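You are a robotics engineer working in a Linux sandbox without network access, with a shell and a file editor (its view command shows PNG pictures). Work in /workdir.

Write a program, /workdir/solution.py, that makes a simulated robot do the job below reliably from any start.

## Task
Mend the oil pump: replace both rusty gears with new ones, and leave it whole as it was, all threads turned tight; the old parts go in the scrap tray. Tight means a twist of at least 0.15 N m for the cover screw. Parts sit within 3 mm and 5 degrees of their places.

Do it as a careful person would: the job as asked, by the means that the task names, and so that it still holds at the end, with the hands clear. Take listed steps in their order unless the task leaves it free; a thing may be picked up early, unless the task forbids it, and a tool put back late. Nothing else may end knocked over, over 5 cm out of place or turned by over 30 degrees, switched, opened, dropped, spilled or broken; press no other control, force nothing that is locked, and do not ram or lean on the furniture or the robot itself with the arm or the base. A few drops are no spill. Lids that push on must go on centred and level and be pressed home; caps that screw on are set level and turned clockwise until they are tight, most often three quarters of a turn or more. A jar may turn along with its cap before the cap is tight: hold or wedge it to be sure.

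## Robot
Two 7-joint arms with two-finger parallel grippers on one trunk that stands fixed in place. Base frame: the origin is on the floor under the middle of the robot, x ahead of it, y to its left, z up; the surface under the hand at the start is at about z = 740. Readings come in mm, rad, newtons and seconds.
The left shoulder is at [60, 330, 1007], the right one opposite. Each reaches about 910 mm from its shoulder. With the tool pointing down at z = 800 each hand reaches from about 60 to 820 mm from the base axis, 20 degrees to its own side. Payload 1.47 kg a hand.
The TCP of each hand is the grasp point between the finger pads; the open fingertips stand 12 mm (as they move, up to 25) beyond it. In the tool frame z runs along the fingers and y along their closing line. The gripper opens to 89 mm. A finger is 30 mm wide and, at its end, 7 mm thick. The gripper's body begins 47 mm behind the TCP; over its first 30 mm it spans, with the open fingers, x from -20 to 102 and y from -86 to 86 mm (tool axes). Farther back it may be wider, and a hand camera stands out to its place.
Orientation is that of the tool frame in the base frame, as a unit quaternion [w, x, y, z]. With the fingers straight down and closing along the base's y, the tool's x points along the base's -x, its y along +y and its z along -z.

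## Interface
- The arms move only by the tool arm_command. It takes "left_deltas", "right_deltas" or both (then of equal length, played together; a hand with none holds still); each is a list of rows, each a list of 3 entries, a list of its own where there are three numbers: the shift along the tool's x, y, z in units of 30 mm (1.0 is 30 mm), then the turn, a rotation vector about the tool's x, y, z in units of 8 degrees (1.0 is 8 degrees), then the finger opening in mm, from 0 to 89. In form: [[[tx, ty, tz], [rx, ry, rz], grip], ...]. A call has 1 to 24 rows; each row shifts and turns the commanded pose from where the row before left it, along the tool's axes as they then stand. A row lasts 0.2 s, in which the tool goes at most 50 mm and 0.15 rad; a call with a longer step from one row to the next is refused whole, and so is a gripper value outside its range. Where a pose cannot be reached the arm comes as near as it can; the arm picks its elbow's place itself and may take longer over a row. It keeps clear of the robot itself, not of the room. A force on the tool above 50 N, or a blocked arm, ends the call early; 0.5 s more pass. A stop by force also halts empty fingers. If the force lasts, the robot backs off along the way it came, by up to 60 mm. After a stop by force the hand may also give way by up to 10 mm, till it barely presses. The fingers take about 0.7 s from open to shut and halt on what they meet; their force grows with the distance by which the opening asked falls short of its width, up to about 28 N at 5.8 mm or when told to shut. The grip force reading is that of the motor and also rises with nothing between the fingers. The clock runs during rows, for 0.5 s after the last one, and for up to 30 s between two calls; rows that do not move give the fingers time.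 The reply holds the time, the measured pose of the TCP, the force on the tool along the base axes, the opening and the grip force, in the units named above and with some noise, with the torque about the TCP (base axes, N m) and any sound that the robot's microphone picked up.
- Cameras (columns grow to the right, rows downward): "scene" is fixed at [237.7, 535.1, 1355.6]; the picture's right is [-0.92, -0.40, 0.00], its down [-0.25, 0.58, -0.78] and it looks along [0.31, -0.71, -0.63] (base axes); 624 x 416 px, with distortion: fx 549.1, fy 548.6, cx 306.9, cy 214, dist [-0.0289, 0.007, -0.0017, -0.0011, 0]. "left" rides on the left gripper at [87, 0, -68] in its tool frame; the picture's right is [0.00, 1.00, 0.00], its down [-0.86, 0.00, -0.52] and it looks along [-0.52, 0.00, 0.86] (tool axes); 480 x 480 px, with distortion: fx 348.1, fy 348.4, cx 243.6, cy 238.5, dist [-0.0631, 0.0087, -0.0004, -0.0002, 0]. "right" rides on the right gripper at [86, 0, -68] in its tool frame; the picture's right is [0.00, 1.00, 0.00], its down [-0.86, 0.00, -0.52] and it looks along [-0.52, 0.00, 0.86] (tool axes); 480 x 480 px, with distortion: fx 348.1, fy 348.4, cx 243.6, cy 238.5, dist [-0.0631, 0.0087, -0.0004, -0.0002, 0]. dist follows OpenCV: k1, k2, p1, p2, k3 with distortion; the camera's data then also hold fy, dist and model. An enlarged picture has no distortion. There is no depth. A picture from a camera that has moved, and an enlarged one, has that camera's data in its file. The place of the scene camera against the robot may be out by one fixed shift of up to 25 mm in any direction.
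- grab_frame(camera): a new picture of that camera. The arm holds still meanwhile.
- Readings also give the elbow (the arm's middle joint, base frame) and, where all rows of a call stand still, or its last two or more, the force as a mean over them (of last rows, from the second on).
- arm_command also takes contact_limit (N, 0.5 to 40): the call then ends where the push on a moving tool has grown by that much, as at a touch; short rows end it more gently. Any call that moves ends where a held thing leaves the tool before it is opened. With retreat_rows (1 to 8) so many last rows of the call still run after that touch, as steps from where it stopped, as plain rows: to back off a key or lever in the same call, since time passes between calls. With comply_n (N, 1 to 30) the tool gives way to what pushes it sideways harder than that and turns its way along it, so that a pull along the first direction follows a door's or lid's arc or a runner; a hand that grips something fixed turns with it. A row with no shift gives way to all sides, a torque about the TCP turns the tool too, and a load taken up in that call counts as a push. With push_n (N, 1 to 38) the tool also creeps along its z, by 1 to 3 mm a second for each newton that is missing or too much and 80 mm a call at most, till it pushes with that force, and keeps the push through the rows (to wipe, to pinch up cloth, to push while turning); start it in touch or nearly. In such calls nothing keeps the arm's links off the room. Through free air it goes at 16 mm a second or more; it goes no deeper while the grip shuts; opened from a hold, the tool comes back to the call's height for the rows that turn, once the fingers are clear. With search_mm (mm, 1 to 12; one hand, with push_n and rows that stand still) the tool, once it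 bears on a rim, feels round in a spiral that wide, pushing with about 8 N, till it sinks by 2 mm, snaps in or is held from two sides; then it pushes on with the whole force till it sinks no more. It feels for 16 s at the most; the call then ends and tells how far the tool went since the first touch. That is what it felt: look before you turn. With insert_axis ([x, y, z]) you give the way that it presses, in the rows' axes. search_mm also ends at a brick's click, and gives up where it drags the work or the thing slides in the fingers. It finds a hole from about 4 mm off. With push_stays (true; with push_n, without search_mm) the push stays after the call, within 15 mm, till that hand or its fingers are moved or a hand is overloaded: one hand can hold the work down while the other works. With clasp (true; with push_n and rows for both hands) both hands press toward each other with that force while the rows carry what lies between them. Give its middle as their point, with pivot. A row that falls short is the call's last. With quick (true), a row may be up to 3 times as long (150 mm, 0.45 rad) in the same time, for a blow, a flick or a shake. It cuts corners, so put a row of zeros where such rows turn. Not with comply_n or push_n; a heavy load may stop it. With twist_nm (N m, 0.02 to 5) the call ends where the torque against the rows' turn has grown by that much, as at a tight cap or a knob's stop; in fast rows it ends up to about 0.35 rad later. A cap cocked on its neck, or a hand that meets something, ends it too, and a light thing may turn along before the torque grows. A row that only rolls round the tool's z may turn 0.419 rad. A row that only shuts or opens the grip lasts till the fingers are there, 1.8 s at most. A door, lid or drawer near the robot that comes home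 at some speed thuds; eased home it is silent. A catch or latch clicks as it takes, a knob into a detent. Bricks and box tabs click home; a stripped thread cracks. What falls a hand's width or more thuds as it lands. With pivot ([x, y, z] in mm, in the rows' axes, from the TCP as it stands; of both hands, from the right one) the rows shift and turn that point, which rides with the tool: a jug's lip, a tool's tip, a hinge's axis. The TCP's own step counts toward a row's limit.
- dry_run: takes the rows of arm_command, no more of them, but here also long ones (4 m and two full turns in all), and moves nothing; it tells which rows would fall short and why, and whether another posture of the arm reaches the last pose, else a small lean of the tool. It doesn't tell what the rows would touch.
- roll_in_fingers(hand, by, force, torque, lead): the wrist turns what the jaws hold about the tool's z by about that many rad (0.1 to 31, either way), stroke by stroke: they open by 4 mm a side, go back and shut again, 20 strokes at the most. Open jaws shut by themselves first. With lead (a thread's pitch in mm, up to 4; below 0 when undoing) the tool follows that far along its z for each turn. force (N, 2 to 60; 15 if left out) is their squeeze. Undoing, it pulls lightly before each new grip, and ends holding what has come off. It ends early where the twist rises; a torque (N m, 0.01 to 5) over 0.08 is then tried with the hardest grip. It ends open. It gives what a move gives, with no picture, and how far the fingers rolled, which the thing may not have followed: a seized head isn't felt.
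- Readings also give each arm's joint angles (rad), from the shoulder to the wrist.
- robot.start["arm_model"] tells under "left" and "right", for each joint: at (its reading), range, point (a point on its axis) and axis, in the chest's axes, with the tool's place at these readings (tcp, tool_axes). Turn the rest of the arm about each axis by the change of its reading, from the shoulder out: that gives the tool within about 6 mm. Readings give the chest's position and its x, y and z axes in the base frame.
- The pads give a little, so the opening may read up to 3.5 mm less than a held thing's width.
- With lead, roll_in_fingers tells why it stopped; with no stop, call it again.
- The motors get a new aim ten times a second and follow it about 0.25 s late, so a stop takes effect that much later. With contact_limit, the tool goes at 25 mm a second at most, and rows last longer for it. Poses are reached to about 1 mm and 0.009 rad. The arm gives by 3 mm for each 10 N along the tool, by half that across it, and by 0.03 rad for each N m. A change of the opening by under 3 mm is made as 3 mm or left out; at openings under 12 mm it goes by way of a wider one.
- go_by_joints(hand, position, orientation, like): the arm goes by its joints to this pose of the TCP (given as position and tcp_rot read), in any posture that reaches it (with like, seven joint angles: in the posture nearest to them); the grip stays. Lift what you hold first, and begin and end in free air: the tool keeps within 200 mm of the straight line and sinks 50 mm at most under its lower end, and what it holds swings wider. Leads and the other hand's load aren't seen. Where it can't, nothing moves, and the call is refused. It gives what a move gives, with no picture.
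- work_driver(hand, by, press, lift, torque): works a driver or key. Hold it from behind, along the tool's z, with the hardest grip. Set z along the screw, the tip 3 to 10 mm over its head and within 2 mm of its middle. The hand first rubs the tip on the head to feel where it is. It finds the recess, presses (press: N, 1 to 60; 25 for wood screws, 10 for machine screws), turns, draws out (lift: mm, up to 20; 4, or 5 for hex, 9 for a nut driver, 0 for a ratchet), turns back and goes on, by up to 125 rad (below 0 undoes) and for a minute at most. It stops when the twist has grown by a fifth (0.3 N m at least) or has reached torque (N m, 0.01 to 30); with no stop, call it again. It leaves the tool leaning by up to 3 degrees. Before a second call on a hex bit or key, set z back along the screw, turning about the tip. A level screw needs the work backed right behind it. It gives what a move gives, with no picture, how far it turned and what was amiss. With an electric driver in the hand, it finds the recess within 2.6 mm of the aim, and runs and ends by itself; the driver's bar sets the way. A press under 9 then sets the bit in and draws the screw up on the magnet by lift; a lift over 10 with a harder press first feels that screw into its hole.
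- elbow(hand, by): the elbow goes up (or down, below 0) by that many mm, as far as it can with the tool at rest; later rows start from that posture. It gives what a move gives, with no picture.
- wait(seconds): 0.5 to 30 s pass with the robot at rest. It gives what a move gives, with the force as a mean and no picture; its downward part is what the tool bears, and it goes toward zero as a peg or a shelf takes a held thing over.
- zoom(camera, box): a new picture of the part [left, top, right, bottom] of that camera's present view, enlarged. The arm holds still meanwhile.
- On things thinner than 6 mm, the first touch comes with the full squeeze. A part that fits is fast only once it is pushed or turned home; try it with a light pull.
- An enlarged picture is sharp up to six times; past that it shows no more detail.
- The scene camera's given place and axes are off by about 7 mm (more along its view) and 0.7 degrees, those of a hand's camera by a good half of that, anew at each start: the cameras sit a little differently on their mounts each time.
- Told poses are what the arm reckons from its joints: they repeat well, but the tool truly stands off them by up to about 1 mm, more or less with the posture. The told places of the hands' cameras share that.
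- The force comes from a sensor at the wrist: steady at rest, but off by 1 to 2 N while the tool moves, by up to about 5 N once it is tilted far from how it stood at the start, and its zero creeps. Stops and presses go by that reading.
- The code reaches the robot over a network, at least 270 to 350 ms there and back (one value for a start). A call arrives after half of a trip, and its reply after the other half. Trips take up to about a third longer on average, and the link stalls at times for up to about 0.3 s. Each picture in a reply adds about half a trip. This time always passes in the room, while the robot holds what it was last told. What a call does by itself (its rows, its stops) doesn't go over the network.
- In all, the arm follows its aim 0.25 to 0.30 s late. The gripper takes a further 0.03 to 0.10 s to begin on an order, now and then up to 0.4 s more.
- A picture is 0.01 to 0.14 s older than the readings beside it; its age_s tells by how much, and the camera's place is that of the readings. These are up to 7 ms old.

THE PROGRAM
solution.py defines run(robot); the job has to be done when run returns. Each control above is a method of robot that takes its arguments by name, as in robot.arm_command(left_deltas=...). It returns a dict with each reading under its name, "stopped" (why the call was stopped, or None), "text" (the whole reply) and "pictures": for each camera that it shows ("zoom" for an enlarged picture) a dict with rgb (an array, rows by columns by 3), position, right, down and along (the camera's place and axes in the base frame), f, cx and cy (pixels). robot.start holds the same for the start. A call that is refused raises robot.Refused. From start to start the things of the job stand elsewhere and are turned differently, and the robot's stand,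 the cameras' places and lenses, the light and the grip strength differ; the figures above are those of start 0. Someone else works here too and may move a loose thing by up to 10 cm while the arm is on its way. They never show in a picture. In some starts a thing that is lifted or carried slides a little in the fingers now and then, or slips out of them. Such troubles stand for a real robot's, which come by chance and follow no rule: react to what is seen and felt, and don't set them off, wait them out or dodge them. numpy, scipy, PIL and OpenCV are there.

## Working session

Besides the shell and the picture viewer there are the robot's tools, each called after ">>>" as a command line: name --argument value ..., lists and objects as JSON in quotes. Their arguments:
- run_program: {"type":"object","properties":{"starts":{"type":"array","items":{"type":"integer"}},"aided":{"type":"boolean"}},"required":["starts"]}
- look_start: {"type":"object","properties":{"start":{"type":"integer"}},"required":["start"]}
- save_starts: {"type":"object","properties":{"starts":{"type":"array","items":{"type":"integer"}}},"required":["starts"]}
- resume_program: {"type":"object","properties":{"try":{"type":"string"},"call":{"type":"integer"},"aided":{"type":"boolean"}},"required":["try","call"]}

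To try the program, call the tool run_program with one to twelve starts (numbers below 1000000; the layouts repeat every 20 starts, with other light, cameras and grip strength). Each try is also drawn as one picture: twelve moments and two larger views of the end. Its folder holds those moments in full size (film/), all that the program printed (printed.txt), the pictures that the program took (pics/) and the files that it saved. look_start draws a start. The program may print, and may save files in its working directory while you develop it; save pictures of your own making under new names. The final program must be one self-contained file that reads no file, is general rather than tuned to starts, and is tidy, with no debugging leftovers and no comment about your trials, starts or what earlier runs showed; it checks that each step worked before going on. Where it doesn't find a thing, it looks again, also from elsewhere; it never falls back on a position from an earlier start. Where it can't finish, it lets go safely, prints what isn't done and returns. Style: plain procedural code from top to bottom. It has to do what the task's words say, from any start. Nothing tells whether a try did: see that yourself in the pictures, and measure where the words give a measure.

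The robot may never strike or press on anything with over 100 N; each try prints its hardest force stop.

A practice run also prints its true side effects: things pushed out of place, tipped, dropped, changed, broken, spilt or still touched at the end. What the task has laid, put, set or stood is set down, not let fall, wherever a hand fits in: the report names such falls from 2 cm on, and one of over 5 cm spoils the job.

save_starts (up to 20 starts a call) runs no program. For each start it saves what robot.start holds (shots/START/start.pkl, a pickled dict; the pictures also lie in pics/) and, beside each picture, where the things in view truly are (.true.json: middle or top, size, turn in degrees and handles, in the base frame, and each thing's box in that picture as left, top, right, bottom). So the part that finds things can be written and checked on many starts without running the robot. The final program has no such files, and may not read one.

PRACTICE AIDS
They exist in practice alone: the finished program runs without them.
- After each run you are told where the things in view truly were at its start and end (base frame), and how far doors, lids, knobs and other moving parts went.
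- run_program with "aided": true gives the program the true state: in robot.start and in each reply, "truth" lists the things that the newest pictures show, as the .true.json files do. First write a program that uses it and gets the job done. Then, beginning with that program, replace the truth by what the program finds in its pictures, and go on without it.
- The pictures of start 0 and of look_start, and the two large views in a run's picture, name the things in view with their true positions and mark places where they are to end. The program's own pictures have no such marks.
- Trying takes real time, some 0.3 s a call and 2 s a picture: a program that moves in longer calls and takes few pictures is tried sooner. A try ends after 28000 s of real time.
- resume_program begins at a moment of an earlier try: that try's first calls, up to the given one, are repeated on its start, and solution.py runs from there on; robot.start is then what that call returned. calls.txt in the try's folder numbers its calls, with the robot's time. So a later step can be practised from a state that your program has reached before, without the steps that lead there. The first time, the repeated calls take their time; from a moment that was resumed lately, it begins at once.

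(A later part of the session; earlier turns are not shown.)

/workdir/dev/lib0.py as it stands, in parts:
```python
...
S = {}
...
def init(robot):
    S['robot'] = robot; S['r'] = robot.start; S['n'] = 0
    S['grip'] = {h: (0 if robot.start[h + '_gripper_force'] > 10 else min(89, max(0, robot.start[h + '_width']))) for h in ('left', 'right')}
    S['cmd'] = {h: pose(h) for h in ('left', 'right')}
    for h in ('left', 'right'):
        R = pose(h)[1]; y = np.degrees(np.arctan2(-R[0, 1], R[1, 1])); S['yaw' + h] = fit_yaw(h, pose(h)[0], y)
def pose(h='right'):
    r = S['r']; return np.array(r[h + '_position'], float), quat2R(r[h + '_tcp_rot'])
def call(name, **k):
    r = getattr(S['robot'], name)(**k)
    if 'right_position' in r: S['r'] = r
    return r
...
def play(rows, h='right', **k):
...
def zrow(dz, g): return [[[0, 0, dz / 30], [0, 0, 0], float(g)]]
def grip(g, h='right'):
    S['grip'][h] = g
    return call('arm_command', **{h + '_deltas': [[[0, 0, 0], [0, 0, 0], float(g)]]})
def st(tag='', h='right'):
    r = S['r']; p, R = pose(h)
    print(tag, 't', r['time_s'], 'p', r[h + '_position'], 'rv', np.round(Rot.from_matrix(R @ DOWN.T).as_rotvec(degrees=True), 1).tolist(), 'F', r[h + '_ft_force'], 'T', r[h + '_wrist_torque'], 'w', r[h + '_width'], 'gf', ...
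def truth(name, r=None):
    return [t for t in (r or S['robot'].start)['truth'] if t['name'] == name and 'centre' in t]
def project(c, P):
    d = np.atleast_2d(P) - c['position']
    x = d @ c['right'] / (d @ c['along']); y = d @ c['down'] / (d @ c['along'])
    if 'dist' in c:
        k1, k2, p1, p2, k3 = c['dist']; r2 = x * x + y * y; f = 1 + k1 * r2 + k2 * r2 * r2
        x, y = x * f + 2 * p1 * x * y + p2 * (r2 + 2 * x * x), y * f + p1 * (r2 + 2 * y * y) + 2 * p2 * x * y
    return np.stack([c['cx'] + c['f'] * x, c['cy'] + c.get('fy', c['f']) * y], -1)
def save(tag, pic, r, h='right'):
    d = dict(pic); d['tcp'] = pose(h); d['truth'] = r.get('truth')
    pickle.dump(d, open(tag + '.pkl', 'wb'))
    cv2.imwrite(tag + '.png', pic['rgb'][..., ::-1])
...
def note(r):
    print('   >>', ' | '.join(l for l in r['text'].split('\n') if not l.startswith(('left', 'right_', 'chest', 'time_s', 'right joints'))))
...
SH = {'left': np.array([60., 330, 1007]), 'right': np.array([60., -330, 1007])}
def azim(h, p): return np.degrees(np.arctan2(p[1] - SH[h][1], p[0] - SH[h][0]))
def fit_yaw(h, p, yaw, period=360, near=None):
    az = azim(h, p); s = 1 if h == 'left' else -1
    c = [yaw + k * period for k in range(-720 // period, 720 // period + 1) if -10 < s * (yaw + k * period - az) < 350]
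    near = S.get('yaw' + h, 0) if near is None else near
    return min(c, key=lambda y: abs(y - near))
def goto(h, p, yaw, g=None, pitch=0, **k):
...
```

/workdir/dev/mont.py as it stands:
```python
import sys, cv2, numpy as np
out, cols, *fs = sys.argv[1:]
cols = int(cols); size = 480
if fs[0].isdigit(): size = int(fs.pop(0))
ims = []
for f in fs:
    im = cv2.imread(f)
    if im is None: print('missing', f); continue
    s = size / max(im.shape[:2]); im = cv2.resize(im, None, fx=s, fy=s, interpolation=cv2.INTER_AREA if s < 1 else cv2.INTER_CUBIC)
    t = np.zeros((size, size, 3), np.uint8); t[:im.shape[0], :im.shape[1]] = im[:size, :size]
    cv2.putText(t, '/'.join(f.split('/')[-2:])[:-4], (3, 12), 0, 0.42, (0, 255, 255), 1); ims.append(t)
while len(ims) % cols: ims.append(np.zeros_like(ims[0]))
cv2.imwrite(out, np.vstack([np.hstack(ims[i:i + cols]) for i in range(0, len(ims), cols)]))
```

View /workdir/start0/pics/000_scene.png

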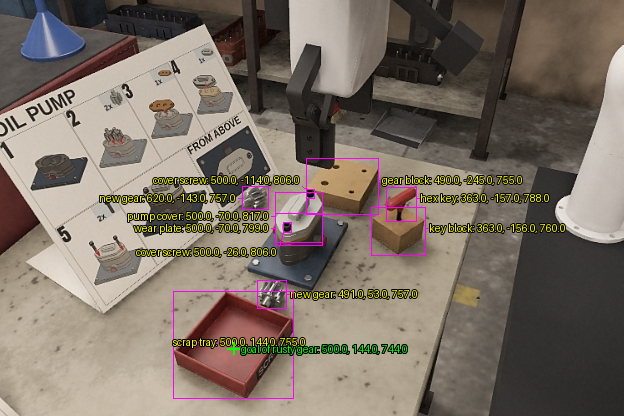

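```bash
cd /workdir && cat > dev/lay.py <<'E'
import json,glob
def lay(s):
    T={}
    for c in ('scene','right','left'):
        for t in json.load(open(f'shots/{s}/pics/000_{c}.true.json'))['things']:
            if 'centre' in t: T[(t['name'],tuple(t['centre']))]=t
    return list(T.values())
if __name__=='__main__':
  for s in range(20):
    L=lay(s)
    def f(n): return ' '.join('(%d,%d,%d|%d,%d)'%(*t['centre'],t['yaw'],t['tilt']) for t in L if t['name']==n)
    def g(n): return ' '.join('(%d,%d|%d)'%(*t['centre'][:2],t['yaw']) for t in L if n in t['name'])
    print(s,'P',g('pump cover'),'K',g('hex key'),'KB',g('key block'),'GB',g('gear block'),'T',g('scrap tray'),'L',g('leaflet'),'G',f('new gear'))
  print(set(t['name'] for s in range(20) for t in lay(s)))
E
python dev/lay.py; python dev/mont.py v/a.png 4 400 runs/010_start{2,5,6,11}/s[lr].png
```

```text
0 P (500,-70|-90) K (363,-157|-116) KB (363,-156|-116) GB (490,-245|-90) T (500,144|-95) L  G (491,53,757|1,90) (620,-143,757|-28,90)
1 P (600,80|-90) K (452,-98|-96) KB (452,-98|-96) GB (590,-95|-90) T (589,287|-75) L  G (516,70,764|-173,0) (698,-70,764|180,0)
2 P (650,-20|-90) K (533,-267|-119) KB (533,-267|-119) GB (536,-65|-82) T (587,148|-46) L  G (746,-279,764|138,0) (562,-150,757|10,90)
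3 P (600,30|-90) K (439,-176|-86) KB (439,-176|-86) GB (674,-121|-74) T (527,223|-75) L  G (651,-213,764|143,0) (506,-11,764|34,0)
4 P (550,80|-90) K (409,-63|-102) KB (409,-63|-102) GB (609,-91|-89) T (467,259|-119) L  G (453,45,764|-66,0) (526,-76,757|-91,90)
5 P (650,-20|-90) K (565,-202|-103) KB (565,-202|-103) GB (684,-200|-71) T (584,143|-125) L  G (649,-112,758|168,88) (542,-20,758|27,125)
6 P (650,-70|-90) K (541,-185|-90) KB (541,-185|-90) GB  T (665,124|-88) L  G (732,-345,764|-171,0) (532,-41,758|31,125)
7 P (600,-20|-90) K (437,-229|-86) KB (437,-229|-86) GB (576,-225|-115) T (500,162|-55) L  G (634,-312,757|85,90) (683,-144,764|-164,0)
8 P (600,-20|-90) K (438,-142|-65) KB (438,-142|-65) GB (611,-249|-94) T (558,162|-79) L  G (688,-145,764|-126,0) (539,-268,764|143,0)
9 P (600,30|-90) K (418,-149|-118) KB (418,-149|-118) GB (590,-145|-90) T (524,257|-100) L  G (697,48,764|51,0) (683,-62,764|-125,0)
10 P (600,-120|-90) K (443,-379|-114) KB (443,-379|-114) GB (590,-295|-90) T (679,31|-84) L  G (629,-396,764|-104,0) (700,-294,764|-23,0)
11 P (650,30|-90) K (511,-151|-118) KB (511,-151|-118) GB (640,-145|-90) T  L  G (757,0,764|-151,0) (538,-23,758|146,125)
12 P (500,80|-90) K (353,-40|-128) KB (353,-40|-128) GB (490,-95|-90) T (575,230|-82) L  G (584,78,764|119,0) (579,9,764|-105,0)
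13 P (600,-70|-90) K (413,-312|-89) KB (413,-312|-89) GB (590,-245|-90) T (533,115|-104) L  G (702,-276,764|-156,0) (482,-95,758|37,125)
14 P (500,80|-90) K (316,-71|-103) KB (316,-71|-103) GB (490,-95|-90) T (415,251|33) L  G (415,70,764|180,0) (604,-122,764|124,0)
15 P (650,30|-90) K (503,-83|-93) KB (503,-83|-93) GB (660,-125|-84) T (698,214|-61) L  G (747,-223,764|90,0) (742,-100,758|99,90)
16 P (500,-70|-90) K (310,-149|-76) KB (310,-149|-76) GB (561,-258|-64) T (491,88|-117) L  G (419,-161,764|3,0) (655,-297,764|159,0)
17 P (500,-70|-90) K (317,-305|-91) KB (317,-305|-91) GB (490,-245|-90) T (443,136|-118) L  G (496,-327,764|-110,0) (419,-121,764|-47,0)
18 P (550,-70|-90) K (367,-283|-79) KB (367,-283|-79) GB (534,-264|-117) T (486,70|-75) L  G (511,-178,761|10,42) (471,-348,758|152,125)
19 P (600,-20|-90) K (458,-203|-82) KB (458,-203|-82) GB (590,-195|-90) T (620,202|-102) L  G (682,-100,764|-131,0) (501,-11,764|-162,0)
{'short wrist pin', 'hex key', 'key block', 'scrap tray', 'new gear', 'copper bearing shell', 'silver bearing shell', 'pump cover', 'cover screw', 'rod flange nut', 'gear block', 'shell board', 'wear plate'}
```

View /workdir/v/a.png

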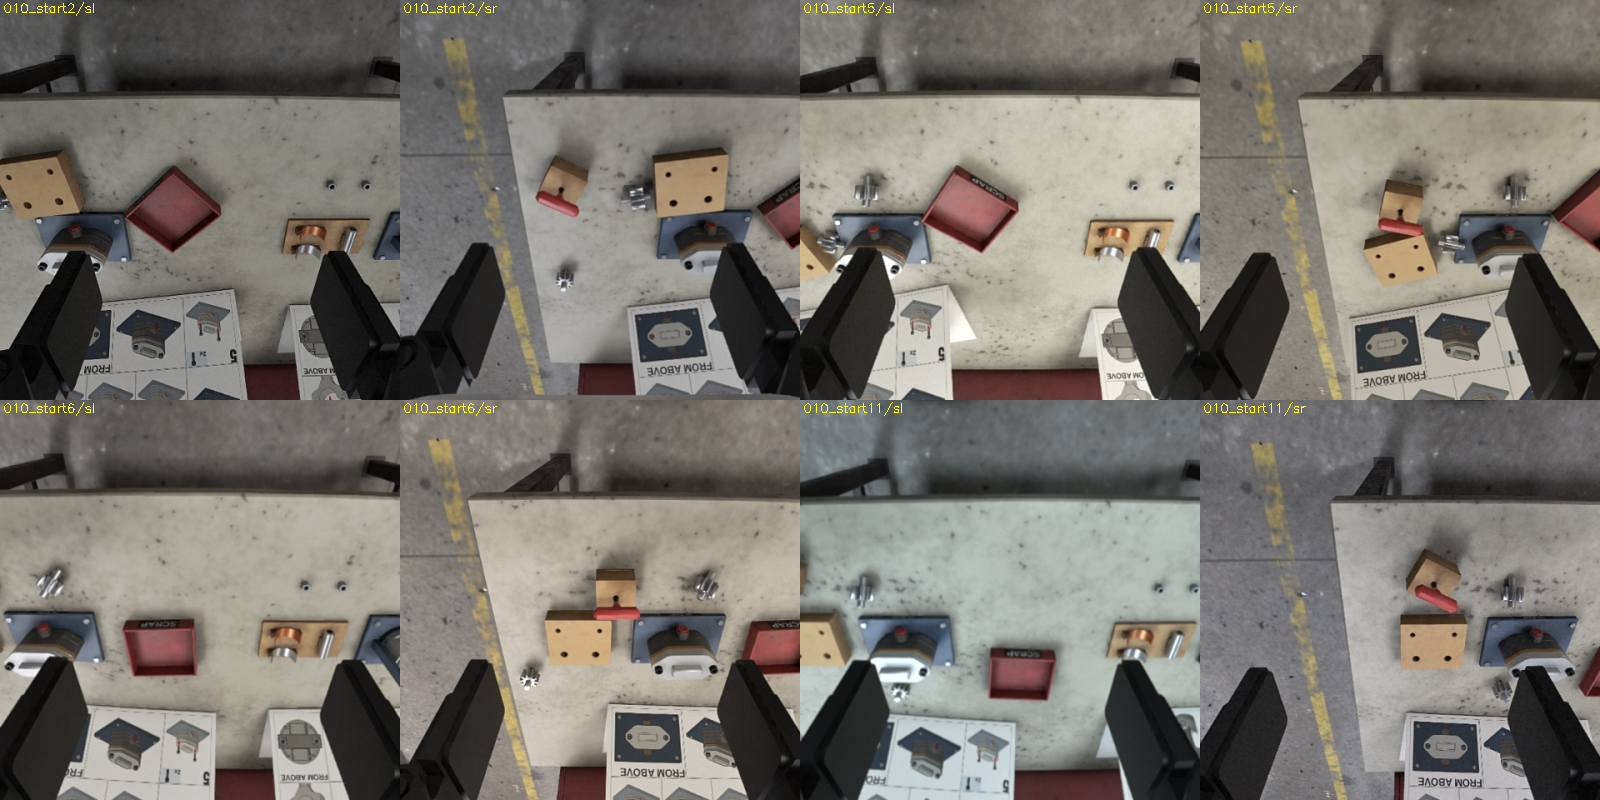

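```bash
cd /workdir && ls runs/002_start0; python dev/mont.py v/a.png 3 520 runs/012_start0/{p0z,p-90z,p-180z,w0z,h0z,h-90z}.png; python dev/mont.py v/b.png 2 700 runs/002_start0/card*.png | head
```

```text
calls.txt
card.pkl
card.png
card1.pkl
card1.png
card2.pkl
card2.png
film
film.png
o0.pkl
o0.png
o1.pkl
o1.png
o2.pkl
o2.png
o3.pkl
o3.png
oz0.pkl
oz0.png
oz1.pkl
oz1.png
oz2.pkl
oz2.png
oz3.pkl
oz3.png
pics
printed.txt
pump.pkl
pump.png
pumpz.pkl
pumpz.png
solution.py
```

View /workdir/v/a.png

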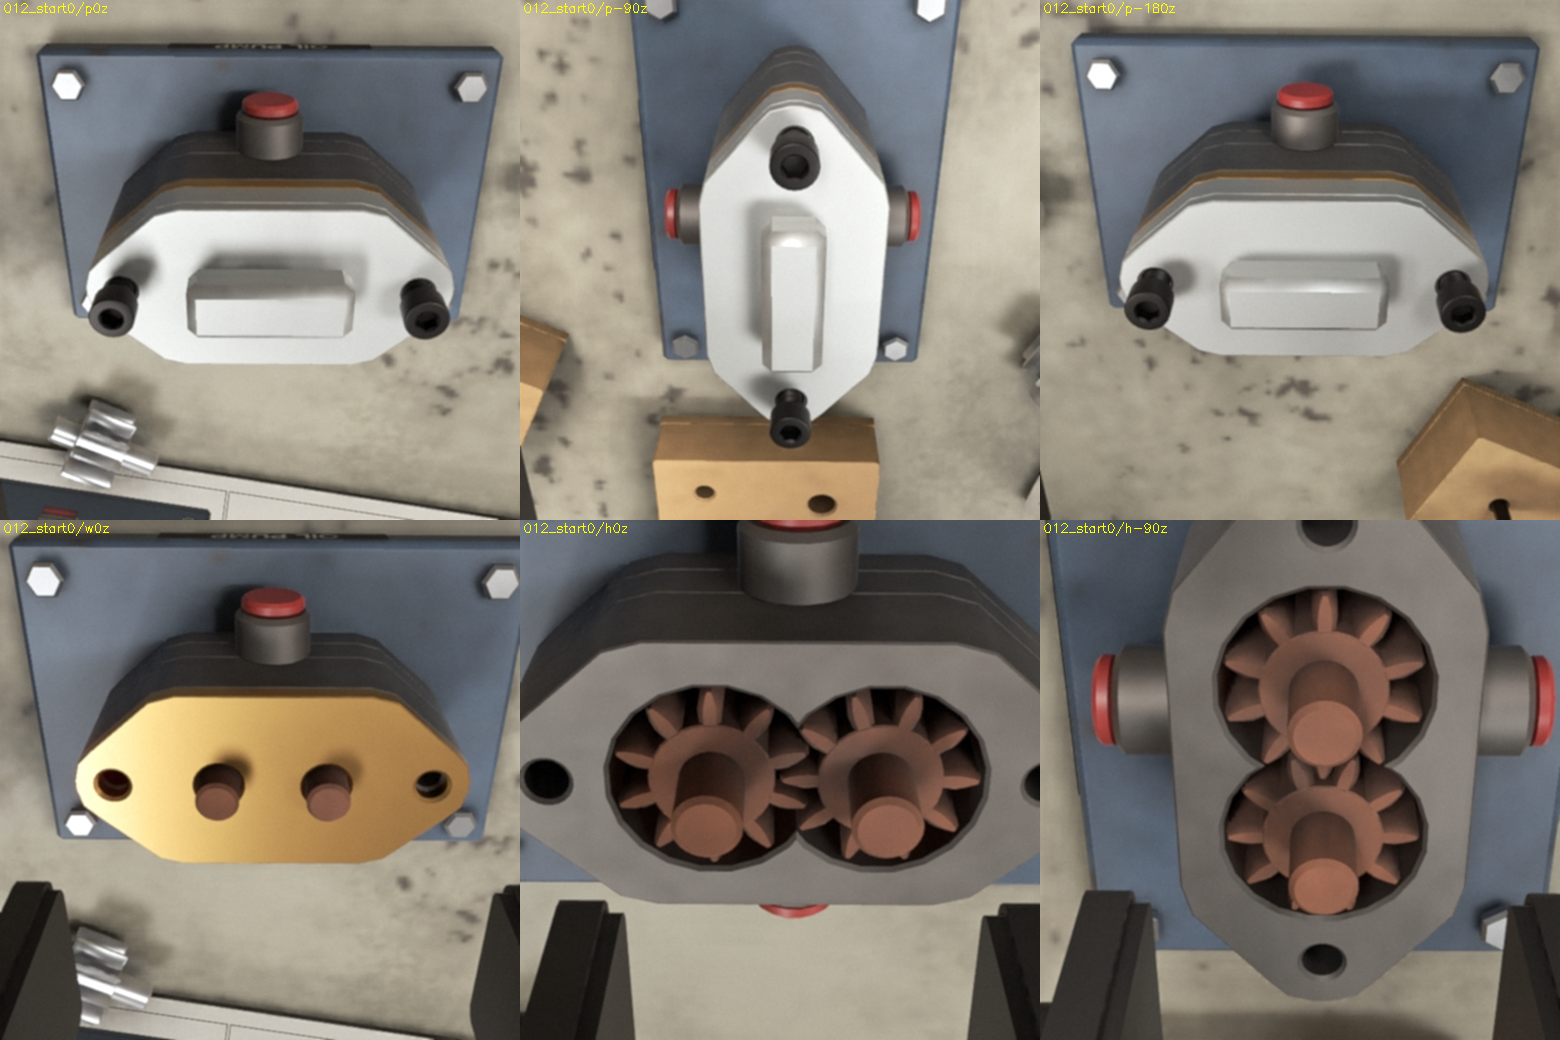

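View /workdir/v/b.png

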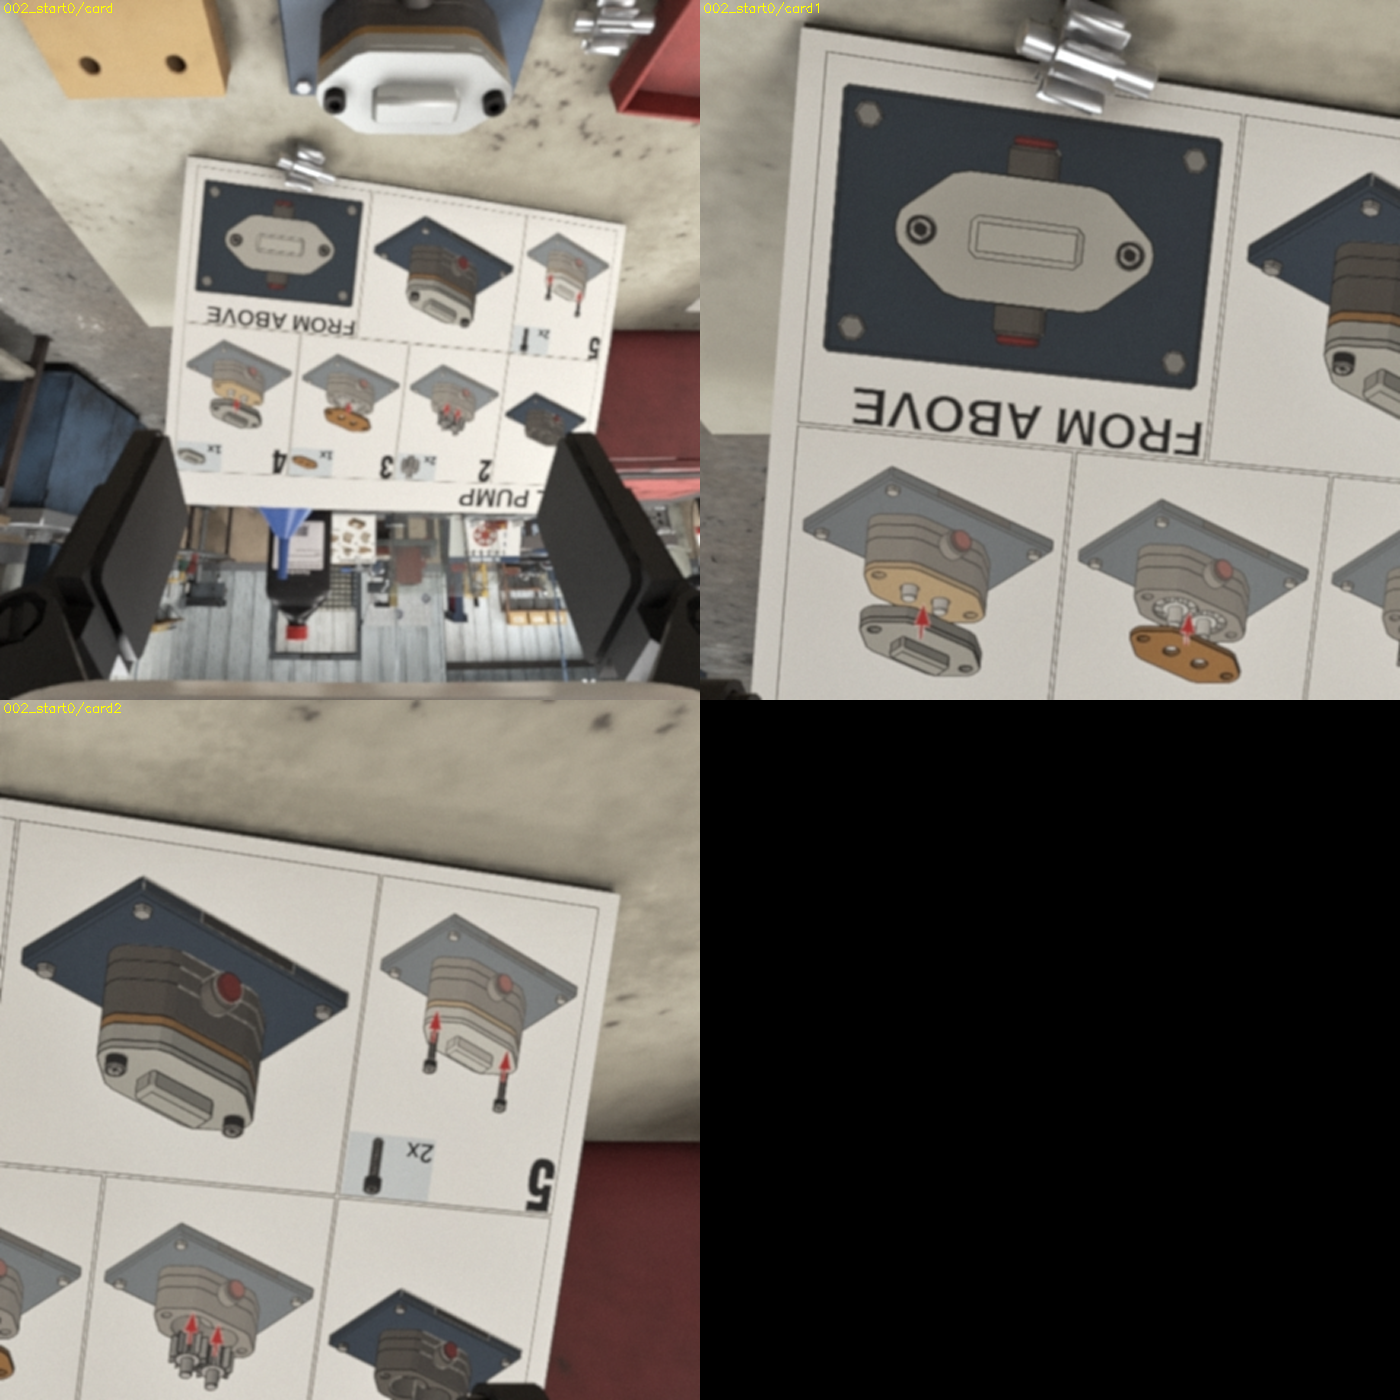

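```bash
cd /workdir
cat > dev/e13.py <<'E'
def clamp(h, p, rmax):
    p = np.array(p, float); d = p[:2] - SH[h][:2]; r = np.linalg.norm(d)
    if r > rmax: p[:2] = SH[h][:2] + d * rmax / r
    return p
def rad(h, p): return np.linalg.norm(np.array(p[:2]) - SH[h][:2])
def park(h):
    p = S['cmd'][h][0]
    if p[2] < 950: goto(h, clamp(h, [p[0] - 20, p[1], 960], 650), S['yaw' + h])
    s = 1 if h == 'left' else -1
    goto(h, [280, 400 * s, 1080], 50 * s, g=89)
def pic(h, tag, P=None, half=60, full=True):
    r = call('grab_frame', camera=h); p = r['pictures'][h]; save(tag, p, r, h)
    if P is not None:
        u, v = project(p, P)[0]; u = min(max(u, half), 480 - half); v = min(max(v, half), 480 - half)
        r2 = call('zoom', camera=h, box=[int(x) for x in (u - half, v - half, u + half, v + half)]); save(tag + 'z', r2['pictures']['zoom'], r2, h)
    return r
def near(r, name, P):
    c = [t for t in r['truth'] if t['name'] == name and 'centre' in t]
    return min(c, key=lambda t: np.linalg.norm(np.array(t['centre']) - P)) if c else None
def rel(h, tag, r, name):
    p, R = pose(h); t = near(r, name, p)
    print(tag, 't', r['time_s'], 'w', r[h + '_width'], 'rel', t and (np.round(R.T @ (np.array(t['centre']) - p), 1).tolist(), round((t['yaw'] - S['yaw' + h] + 180) % 360 - 180), t['tilt']))
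def chk(h, tag, r):
    if r['stopped']: print('  STOP', tag, r['time_s'], r['stopped'][:100], pose(h)[0]); note(r)
def carry(h, tag, name, P, z1, tipd):
    y = S['yaw' + h]
    rel(h, tag + ' gripped', pic(h, tag + '_a', pose(h)[0] + [0, 0, -tipd], 90), name)
    chk(h, 'lift', goto(h, [P[0], P[1], z1], y)); rel(h, tag + ' lifted', pic(h, tag + '_b', pose(h)[0] + [0, 0, -tipd], 90), name)
    Q = clamp(h, [S['C'][0] - 150, S['C'][1] + 20, z1], 660)
    chk(h, 'carry', goto(h, Q, y)); chk(h, 'carry2', goto(h, clamp(h, [S['C'][0], S['C'][1], z1], 680), y)); rel(h, tag + ' carried', pic(h, tag + '_c', pose(h)[0] + [0, 0, -tipd], 90), name)
    chk(h, 'back', goto(h, [P[0], P[1], z1], y)); rel(h, tag + ' back', pic(h, tag + '_d'), name)
def run(robot):
    init(robot); t0 = time.time()
    for c in ('left', 'right', 'scene'): save('s0' + c, robot.start['pictures'][c], robot.start)
    C = np.array(truth('pump cover')[0]['centre']); S['C'] = C; px, py = C[:2]
    T = list(robot.start['truth'])
    goto('left', [330, 300, 1090], 0); goto('right', [330, -300, 1090], 0)
    for h, dy in (('right', -200), ('left', 130)):
        for i, dx in enumerate((-150, 0)):
            goto(h, clamp(h, [px + dx, py + dy, 1090], 590), 0); r = pic(h, 's%d%s' % (i + 1, h)); T += r['truth']
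        park(h)
    G = []
    for t in T:
        if t['name'] == 'new gear' and all(np.linalg.norm(np.array(t['centre']) - g['centre']) > 10 for g in G): G.append(t)
    ph = 'left' if py > 0 else 'right'
    for h in ('left', 'right'):
        s = 1 if h == 'left' else -1
        P = clamp(h, [px, py, 905], 680); az = azim(h, P)
        goto(h, clamp(h, [px - 40, py, 980], 650), az + s * 50); pic(h, 'cal%s_hi' % h, [px, py, 800], 110)
        for i in range(3):
            chk(h, 'cal', goto(h, P, az + s * (50 + 120 * i))); pic(h, 'cal%s_%d' % (h, i), [px, py, 800], 150)
        if h == 'left':
            if ph == 'left': key(h)
            park(h)
    h = 'right'
    if ph == 'right': key(h)
    for i, g in enumerate(G):
        P = np.array(g['centre'])
        goto(h, S['cmd'][h][0] * [1, 1, 0] + [0, 0, 885], S['yaw' + h])
        for j, (dx, dy, y) in enumerate(((-25, -65, -20), (-10, 65, -20), (-20, -15, -80))):
            chk(h, 'view', goto(h, clamp(h, [P[0] + dx, P[1] + dy, 870], 690), y, g=89)); r = pic(h, 'g%d_%d' % (i, j), P, 65)
            t = near(r, 'new gear', P)
            if t and np.linalg.norm(t['centre'] - P) > 3: print('MOVED gear', P, t['centre'], t['tilt'], r['time_s']); P = np.array(t['centre']); g = t
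        if g['tilt'] == 0 and rad(h, P) < 695:
            goto(h, [P[0], P[1], 870], -20, g=30); goto(h, [P[0], P[1], 835], -20); r = pic(h, 'g%d_h' % i, P, 80)
            t = near(r, 'new gear', P)
            if t and np.linalg.norm(t['centre'] - P) > 3: print('MOVED gear late', P, t['centre'], t['tilt'], r['time_s']); goto(h, [P[0], P[1], 880], -20); continue
            chk(h, 'down', goto(h, [P[0], P[1], 801], -20, contact_limit=4)); grip(0, h)
            carry(h, 'G%d' % i, 'new gear', P, 905, 40)
            goto(h, [P[0], P[1], 815], -20); goto(h, [P[0], P[1], 799], -20, contact_limit=3); grip(30, h); goto(h, [P[0], P[1], 880], -20)
    print('real', time.time() - t0)
def key(h):
    k = truth('hex key')[0]; K = np.array(k['centre']); ky = fit_yaw(h, K, k['yaw'], 180)
    goto(h, [K[0], K[1], 905], ky, g=40); r = pic(h, 'k0', [K[0], K[1], 810], 130)
    t = near(r, 'hex key', K)
    if np.linalg.norm(t['centre'] - K) > 3: print('MOVED key', K, t['centre'], t['tilt'], r['time_s']); return
    goto(h, [K[0], K[1], 862], ky); r = pic(h, 'k1')
    t = near(r, 'hex key', K)
    if np.linalg.norm(t['centre'] - K) > 3: print('MOVED key late', K, t['centre'], t['tilt'], r['time_s']); goto(h, [K[0], K[1], 905], ky); return
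    chk(h, 'down', goto(h, [K[0], K[1], 815], ky, contact_limit=4)); grip(0, h)
    carry(h, 'K', 'hex key', K, 912, 55)
    goto(h, [K[0], K[1], 855], ky); goto(h, [K[0], K[1], 812], ky, contact_limit=4); st('key in', h)
    if pose(h)[0][2] > 820: play(zrow(0, 0) * 3, h, push_n=8, search_mm=3); st('key search', h)
    grip(40, h); goto(h, [K[0], K[1], 905], ky)
E
cat dev/lib0.py dev/e13.py > solution.py
```

```text
(no output)
```

>>> run_program --starts '[20,21,22,23]' --aided true

```text
start 20: the program crashed; ended at 69 s after 47 calls; force stops 0; side effects: op key is still touched; picture: runs/014_start20/film.png
truly, at the start (base frame, mm): new gear middle [491.0, 53.0, 757.0], turned 1.0 degrees; new gear middle [620.0, -143.0, 757.0], turned -28.0 degrees; wear plate middle [500.0, -70.0, 799.0], turned -90.0 degrees; pump cover middle [500.0, -70.0, 817.0], turned -90.0 degrees; cover screw middle [500.0, -26.0, 806.0], turned -90.0 degrees; cover screw middle [500.0, -114.0, 806.0], turned -90.0 degrees; scrap tray top [500.0, 144.0, 744.0], turned -95.0 degrees; hex key middle [363.0, -157.0, 788.0], turned -116.0 degrees; key block middle [363.0, -156.0, 760.0], turned -116.0 degrees; gear block middle [490.0, -245.0, 755.0], turned -90.0 degrees; scrap tray middle [500.0, 144.0, 755.0], turned -95.0 degrees; copper bearing shell middle [478.0, 340.0, 760.0], turned 180.0 degrees; silver bearing shell middle [522.0, 340.0, 760.0], turned 180.0 degrees; rod flange nut middle [390.0, 360.0, 746.0], turned -73.0 degrees; shell board middle [500.0, 375.0, 751.0], turned -180.0 degrees; short wrist pin middle [500.0, 415.0, 757.0], turned -90.0 degrees
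truly, at the end (base frame, mm): new gear middle [491.0, 53.0, 757.0], turned 1.0 degrees; new gear middle [620.0, -143.0, 757.0], turned -28.0 degrees; wear plate middle [500.0, -70.0, 799.0], turned -90.0 degrees; pump cover middle [500.0, -70.0, 817.0], turned -90.0 degrees; cover screw middle [500.0, -26.0, 806.0], turned -90.0 degrees; cover screw middle [500.0, -114.0, 806.0], turned -90.0 degrees; scrap tray top [500.0, 144.0, 744.0], turned -95.0 degrees; hex key middle [363.0, -157.0, 788.0], turned -116.0 degrees; key block middle [363.0, -156.0, 760.0], turned -116.0 degrees; gear block middle [490.0, -245.0, 755.0], turned -90.0 degrees; scrap tray middle [500.0, 144.0, 755.0], turned -95.0 degrees; rod flange nut middle [390.0, 420.0, 746.0], turned -90.0 degrees; rod flange nut middle [390.0, 360.0, 746.0], turned -73.0 degrees; copper bearing shell middle [478.0, 340.0, 760.0], turned 180.0 degrees; short wrist pin middle [500.0, 415.0, 757.0], turned -90.0 degrees; leaflet middle [755.0, -57.0, 873.0], turned -102.0 degrees
Traceback (most recent call last):
  File "solution.py", line 186, in run
    if ph == 'right': key(h)
                      ~~~^^^
  File "solution.py", line 211, in key
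    carry(h, 'K', 'hex key', K, 912, 55)
    ~~~~~^^^^^^^^^^^^^^^^^^^^^^^^^^^^^^^
  File "solution.py", line 157, in carry
    rel(h, tag + ' gripped', pic(h, tag + '_a', pose(h)[0] + [0, 0, -tipd], 90), name)
    ~~~^^^^^^^^^^^^^^^^^^^^^^^^^^^^^^^^^^^^^^^^^^^^^^^^^^^^^^^^^^^^^^^^^^^^^^^^^^^^^^^
  File "solution.py", line 152, in rel
    print(tag, 't', r['time_s'], 'w', r[h + '_width'], 'rel', t and (np.round(R.T @ (np.array(t['centre']) - p), 1).tolist(), round((t['yaw'] - S['yaw' + h] + 180) % 360 - 180), t['tilt']))
                    ~^^^^^^^^^^
KeyError: 'time_s'

start 21: the program crashed; ended at 47 s after 33 calls; force stops 0; side effects: op key is still touched; picture: runs/014_start21/film.png
truly, at the start (base frame, mm): new gear middle [516.0, 70.0, 764.0], turned -173.0 degrees; new gear middle [698.0, -70.0, 764.0], turned 180.0 degrees; wear plate middle [600.0, 80.0, 799.0], turned -90.0 degrees; pump cover middle [600.0, 80.0, 817.0], turned -90.0 degrees; cover screw middle [600.0, 124.0, 806.0], turned -90.0 degrees; cover screw middle [600.0, 36.0, 806.0], turned -90.0 degrees; scrap tray top [589.0, 287.0, 744.0], turned -75.0 degrees; hex key middle [452.0, -98.0, 788.0], turned -96.0 degrees; gear block middle [590.0, -95.0, 755.0], turned -90.0 degrees; key block middle [452.0, -98.0, 760.0], turned -96.0 degrees; scrap tray middle [589.0, 287.0, 755.0], turned -75.0 degrees; rod flange nut middle [490.0, 510.0, 746.0], turned -73.0 degrees
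truly, at the end (base frame, mm): new gear middle [516.0, 70.0, 764.0], turned -173.0 degrees; new gear middle [698.0, -70.0, 764.0], turned 180.0 degrees; wear plate middle [600.0, 80.0, 799.0], turned -90.0 degrees; pump cover middle [600.0, 80.0, 817.0], turned -90.0 degrees; cover screw middle [600.0, 124.0, 806.0], turned -90.0 degrees; cover screw middle [600.0, 36.0, 806.0], turned -90.0 degrees; scrap tray top [589.0, 287.0, 744.0], turned -75.0 degrees; hex key middle [452.0, -98.0, 788.0], turned -96.0 degrees; key block middle [452.0, -98.0, 760.0], turned -96.0 degrees; gear block middle [590.0, -95.0, 755.0], turned -90.0 degrees; scrap tray middle [589.0, 287.0, 755.0], turned -75.0 degrees
Traceback (most recent call last):
  File "solution.py", line 183, in run
    if ph == 'left': key(h)
                     ~~~^^^
  File "solution.py", line 211, in key
    carry(h, 'K', 'hex key', K, 912, 55)
    ~~~~~^^^^^^^^^^^^^^^^^^^^^^^^^^^^^^^
  File "solution.py", line 157, in carry
    rel(h, tag + ' gripped', pic(h, tag + '_a', pose(h)[0] + [0, 0, -tipd], 90), name)
    ~~~^^^^^^^^^^^^^^^^^^^^^^^^^^^^^^^^^^^^^^^^^^^^^^^^^^^^^^^^^^^^^^^^^^^^^^^^^^^^^^^
  File "solution.py", line 152, in rel
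    print(tag, 't', r['time_s'], 'w', r[h + '_width'], 'rel', t and (np.round(R.T @ (np.array(t['centre']) - p), 1).tolist(), round((t['yaw'] - S['yaw' + h] + 180) % 360 - 180), t['tilt']))
                    ~^^^^^^^^^^
KeyError: 'time_s'

start 22: the program crashed; ended at 76 s after 48 calls; force stops 0; side effects: op key is still touched; picture: runs/014_start22/film.png
truly, at the start (base frame, mm): new gear middle [746.0, -279.0, 764.0], turned 138.0 degrees; new gear middle [562.0, -150.0, 757.0], turned 10.0 degrees; wear plate middle [650.0, -20.0, 799.0], turned -90.0 degrees; pump cover middle [650.0, -20.0, 817.0], turned -90.0 degrees; cover screw middle [650.0, 24.0, 806.0], turned -90.0 degrees; cover screw middle [650.0, -64.0, 806.0], turned -90.0 degrees; scrap tray top [587.0, 148.0, 744.0], turned -46.0 degrees; hex key middle [533.0, -267.0, 788.0], turned -119.0 degrees; key block middle [533.0, -267.0, 760.0], turned -119.0 degrees; scrap tray middle [587.0, 148.0, 755.0], turned -46.0 degrees; gear block middle [536.0, -65.0, 755.0], turned -82.0 degrees; rod flange nut middle [540.0, 410.0, 746.0], turned -73.0 degrees; copper bearing shell middle [628.0, 390.0, 760.0], turned 180.0 degrees; silver bearing shell middle [672.0, 390.0, 760.0], turned 180.0 degrees; rod flange nut middle [540.0, 470.0, 746.0], turned -90.0 degrees; shell board middle [650.0, 425.0, 751.0], turned -180.0 degrees
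truly, at the end (base frame, mm): new gear middle [746.0, -279.0, 764.0], turned 138.0 degrees; new gear middle [562.0, -150.0, 757.0], turned 10.0 degrees; wear plate middle [650.0, -20.0, 799.0], turned -90.0 degrees; pump cover middle [650.0, -20.0, 817.0], turned -90.0 degrees; cover screw middle [650.0, 24.0, 806.0], turned -90.0 degrees; cover screw middle [650.0, -64.0, 806.0], turned -90.0 degrees; hex key middle [533.0, -267.0, 788.0], turned -119.0 degrees; key block middle [533.0, -267.0, 760.0], turned -119.0 degrees; gear block middle [536.0, -65.0, 755.0], turned -82.0 degrees; rod flange nut middle [540.0, 410.0, 746.0], turned -73.0 degrees; scrap tray middle [587.0, 148.0, 755.0], turned -46.0 degrees; rod flange nut middle [540.0, 470.0, 746.0], turned -90.0 degrees
Traceback (most recent call last):
  File "solution.py", line 186, in run
    if ph == 'right': key(h)
                      ~~~^^^
  File "solution.py", line 211, in key
    carry(h, 'K', 'hex key', K, 912, 55)
    ~~~~~^^^^^^^^^^^^^^^^^^^^^^^^^^^^^^^
  File "solution.py", line 157, in carry
    rel(h, tag + ' gripped', pic(h, tag + '_a', pose(h)[0] + [0, 0, -tipd], 90), name)
    ~~~^^^^^^^^^^^^^^^^^^^^^^^^^^^^^^^^^^^^^^^^^^^^^^^^^^^^^^^^^^^^^^^^^^^^^^^^^^^^^^^
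  File "solution.py", line 152, in rel
    print(tag, 't', r['time_s'], 'w', r[h + '_width'], 'rel', t and (np.round(R.T @ (np.array(t['centre']) - p), 1).tolist(), round((t['yaw'] - S['yaw' + h] + 180) % 360 - 180), t['tilt']))
                    ~^^^^^^^^^^
KeyError: 'time_s'

start 23: the program crashed; ended at 50 s after 33 calls; force stops 0; side effects: op key is still touched; picture: runs/014_start23/film.png
truly, at the start (base frame, mm): new gear middle [651.0, -213.0, 764.0], turned 143.0 degrees; new gear middle [506.0, -11.0, 764.0], turned 34.0 degrees; wear plate middle [600.0, 30.0, 799.0], turned -90.0 degrees; pump cover middle [600.0, 30.0, 817.0], turned -90.0 degrees; cover screw middle [600.0, 74.0, 806.0], turned -90.0 degrees; cover screw middle [600.0, -14.0, 806.0], turned -90.0 degrees; scrap tray top [527.0, 223.0, 744.0], turned -75.0 degrees; hex key middle [439.0, -176.0, 788.0], turned -86.0 degrees; key block middle [439.0, -176.0, 760.0], turned -86.0 degrees; scrap tray middle [527.0, 223.0, 755.0], turned -75.0 degrees; gear block middle [674.0, -121.0, 755.0], turned -74.0 degrees; copper bearing shell middle [578.0, 440.0, 760.0], turned 180.0 degrees; silver bearing shell middle [622.0, 440.0, 760.0], turned 180.0 degrees; shell board middle [600.0, 475.0, 751.0], turned -180.0 degrees
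truly, at the end (base frame, mm): new gear middle [651.0, -213.0, 764.0], turned 143.0 degrees; wear plate middle [600.0, 30.0, 799.0], turned -90.0 degrees; pump cover middle [600.0, 30.0, 817.0], turned -90.0 degrees; cover screw middle [600.0, 74.0, 806.0], turned -90.0 degrees; cover screw middle [600.0, -14.0, 806.0], turned -90.0 degrees; hex key middle [439.0, -176.0, 788.0], turned -86.0 degrees; key block middle [439.0, -176.0, 760.0], turned -86.0 degrees; gear block middle [674.0, -121.0, 755.0], turned -74.0 degrees; scrap tray middle [527.0, 223.0, 755.0], turned -75.0 degrees
Traceback (most recent call last):
  File "solution.py", line 183, in run
    if ph == 'left': key(h)
                     ~~~^^^
  File "solution.py", line 211, in key
    carry(h, 'K', 'hex key', K, 912, 55)
    ~~~~~^^^^^^^^^^^^^^^^^^^^^^^^^^^^^^^
  File "solution.py", line 157, in carry
    rel(h, tag + ' gripped', pic(h, tag + '_a', pose(h)[0] + [0, 0, -tipd], 90), name)
    ~~~^^^^^^^^^^^^^^^^^^^^^^^^^^^^^^^^^^^^^^^^^^^^^^^^^^^^^^^^^^^^^^^^^^^^^^^^^^^^^^^
  File "solution.py", line 152, in rel
    print(tag, 't', r['time_s'], 'w', r[h + '_width'], 'rel', t and (np.round(R.T @ (np.array(t['centre']) - p), 1).tolist(), round((t['yaw'] - S['yaw' + h] + 180) % 360 - 180), t['tilt']))
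                    ~^^^^^^^^^^
KeyError: 'time_s'
```

```bash
cd /workdir && sed -i "s/r\['time_s'\]/S['r']['time_s']/g; s/r\[h + '_width'\]/S['r'][h + '_width']/g" dev/e13.py && cat dev/lib0.py dev/e13.py > solution.py; python dev/mont.py v/a.png 4 400 runs/014_start22/{s1right,s2right,s1left,s2left,calright_hi,calright_0,calright_1,calright_2,calleft_0z,calleft_1z,k0z,K_az}.png
```

```text
(no output)
```

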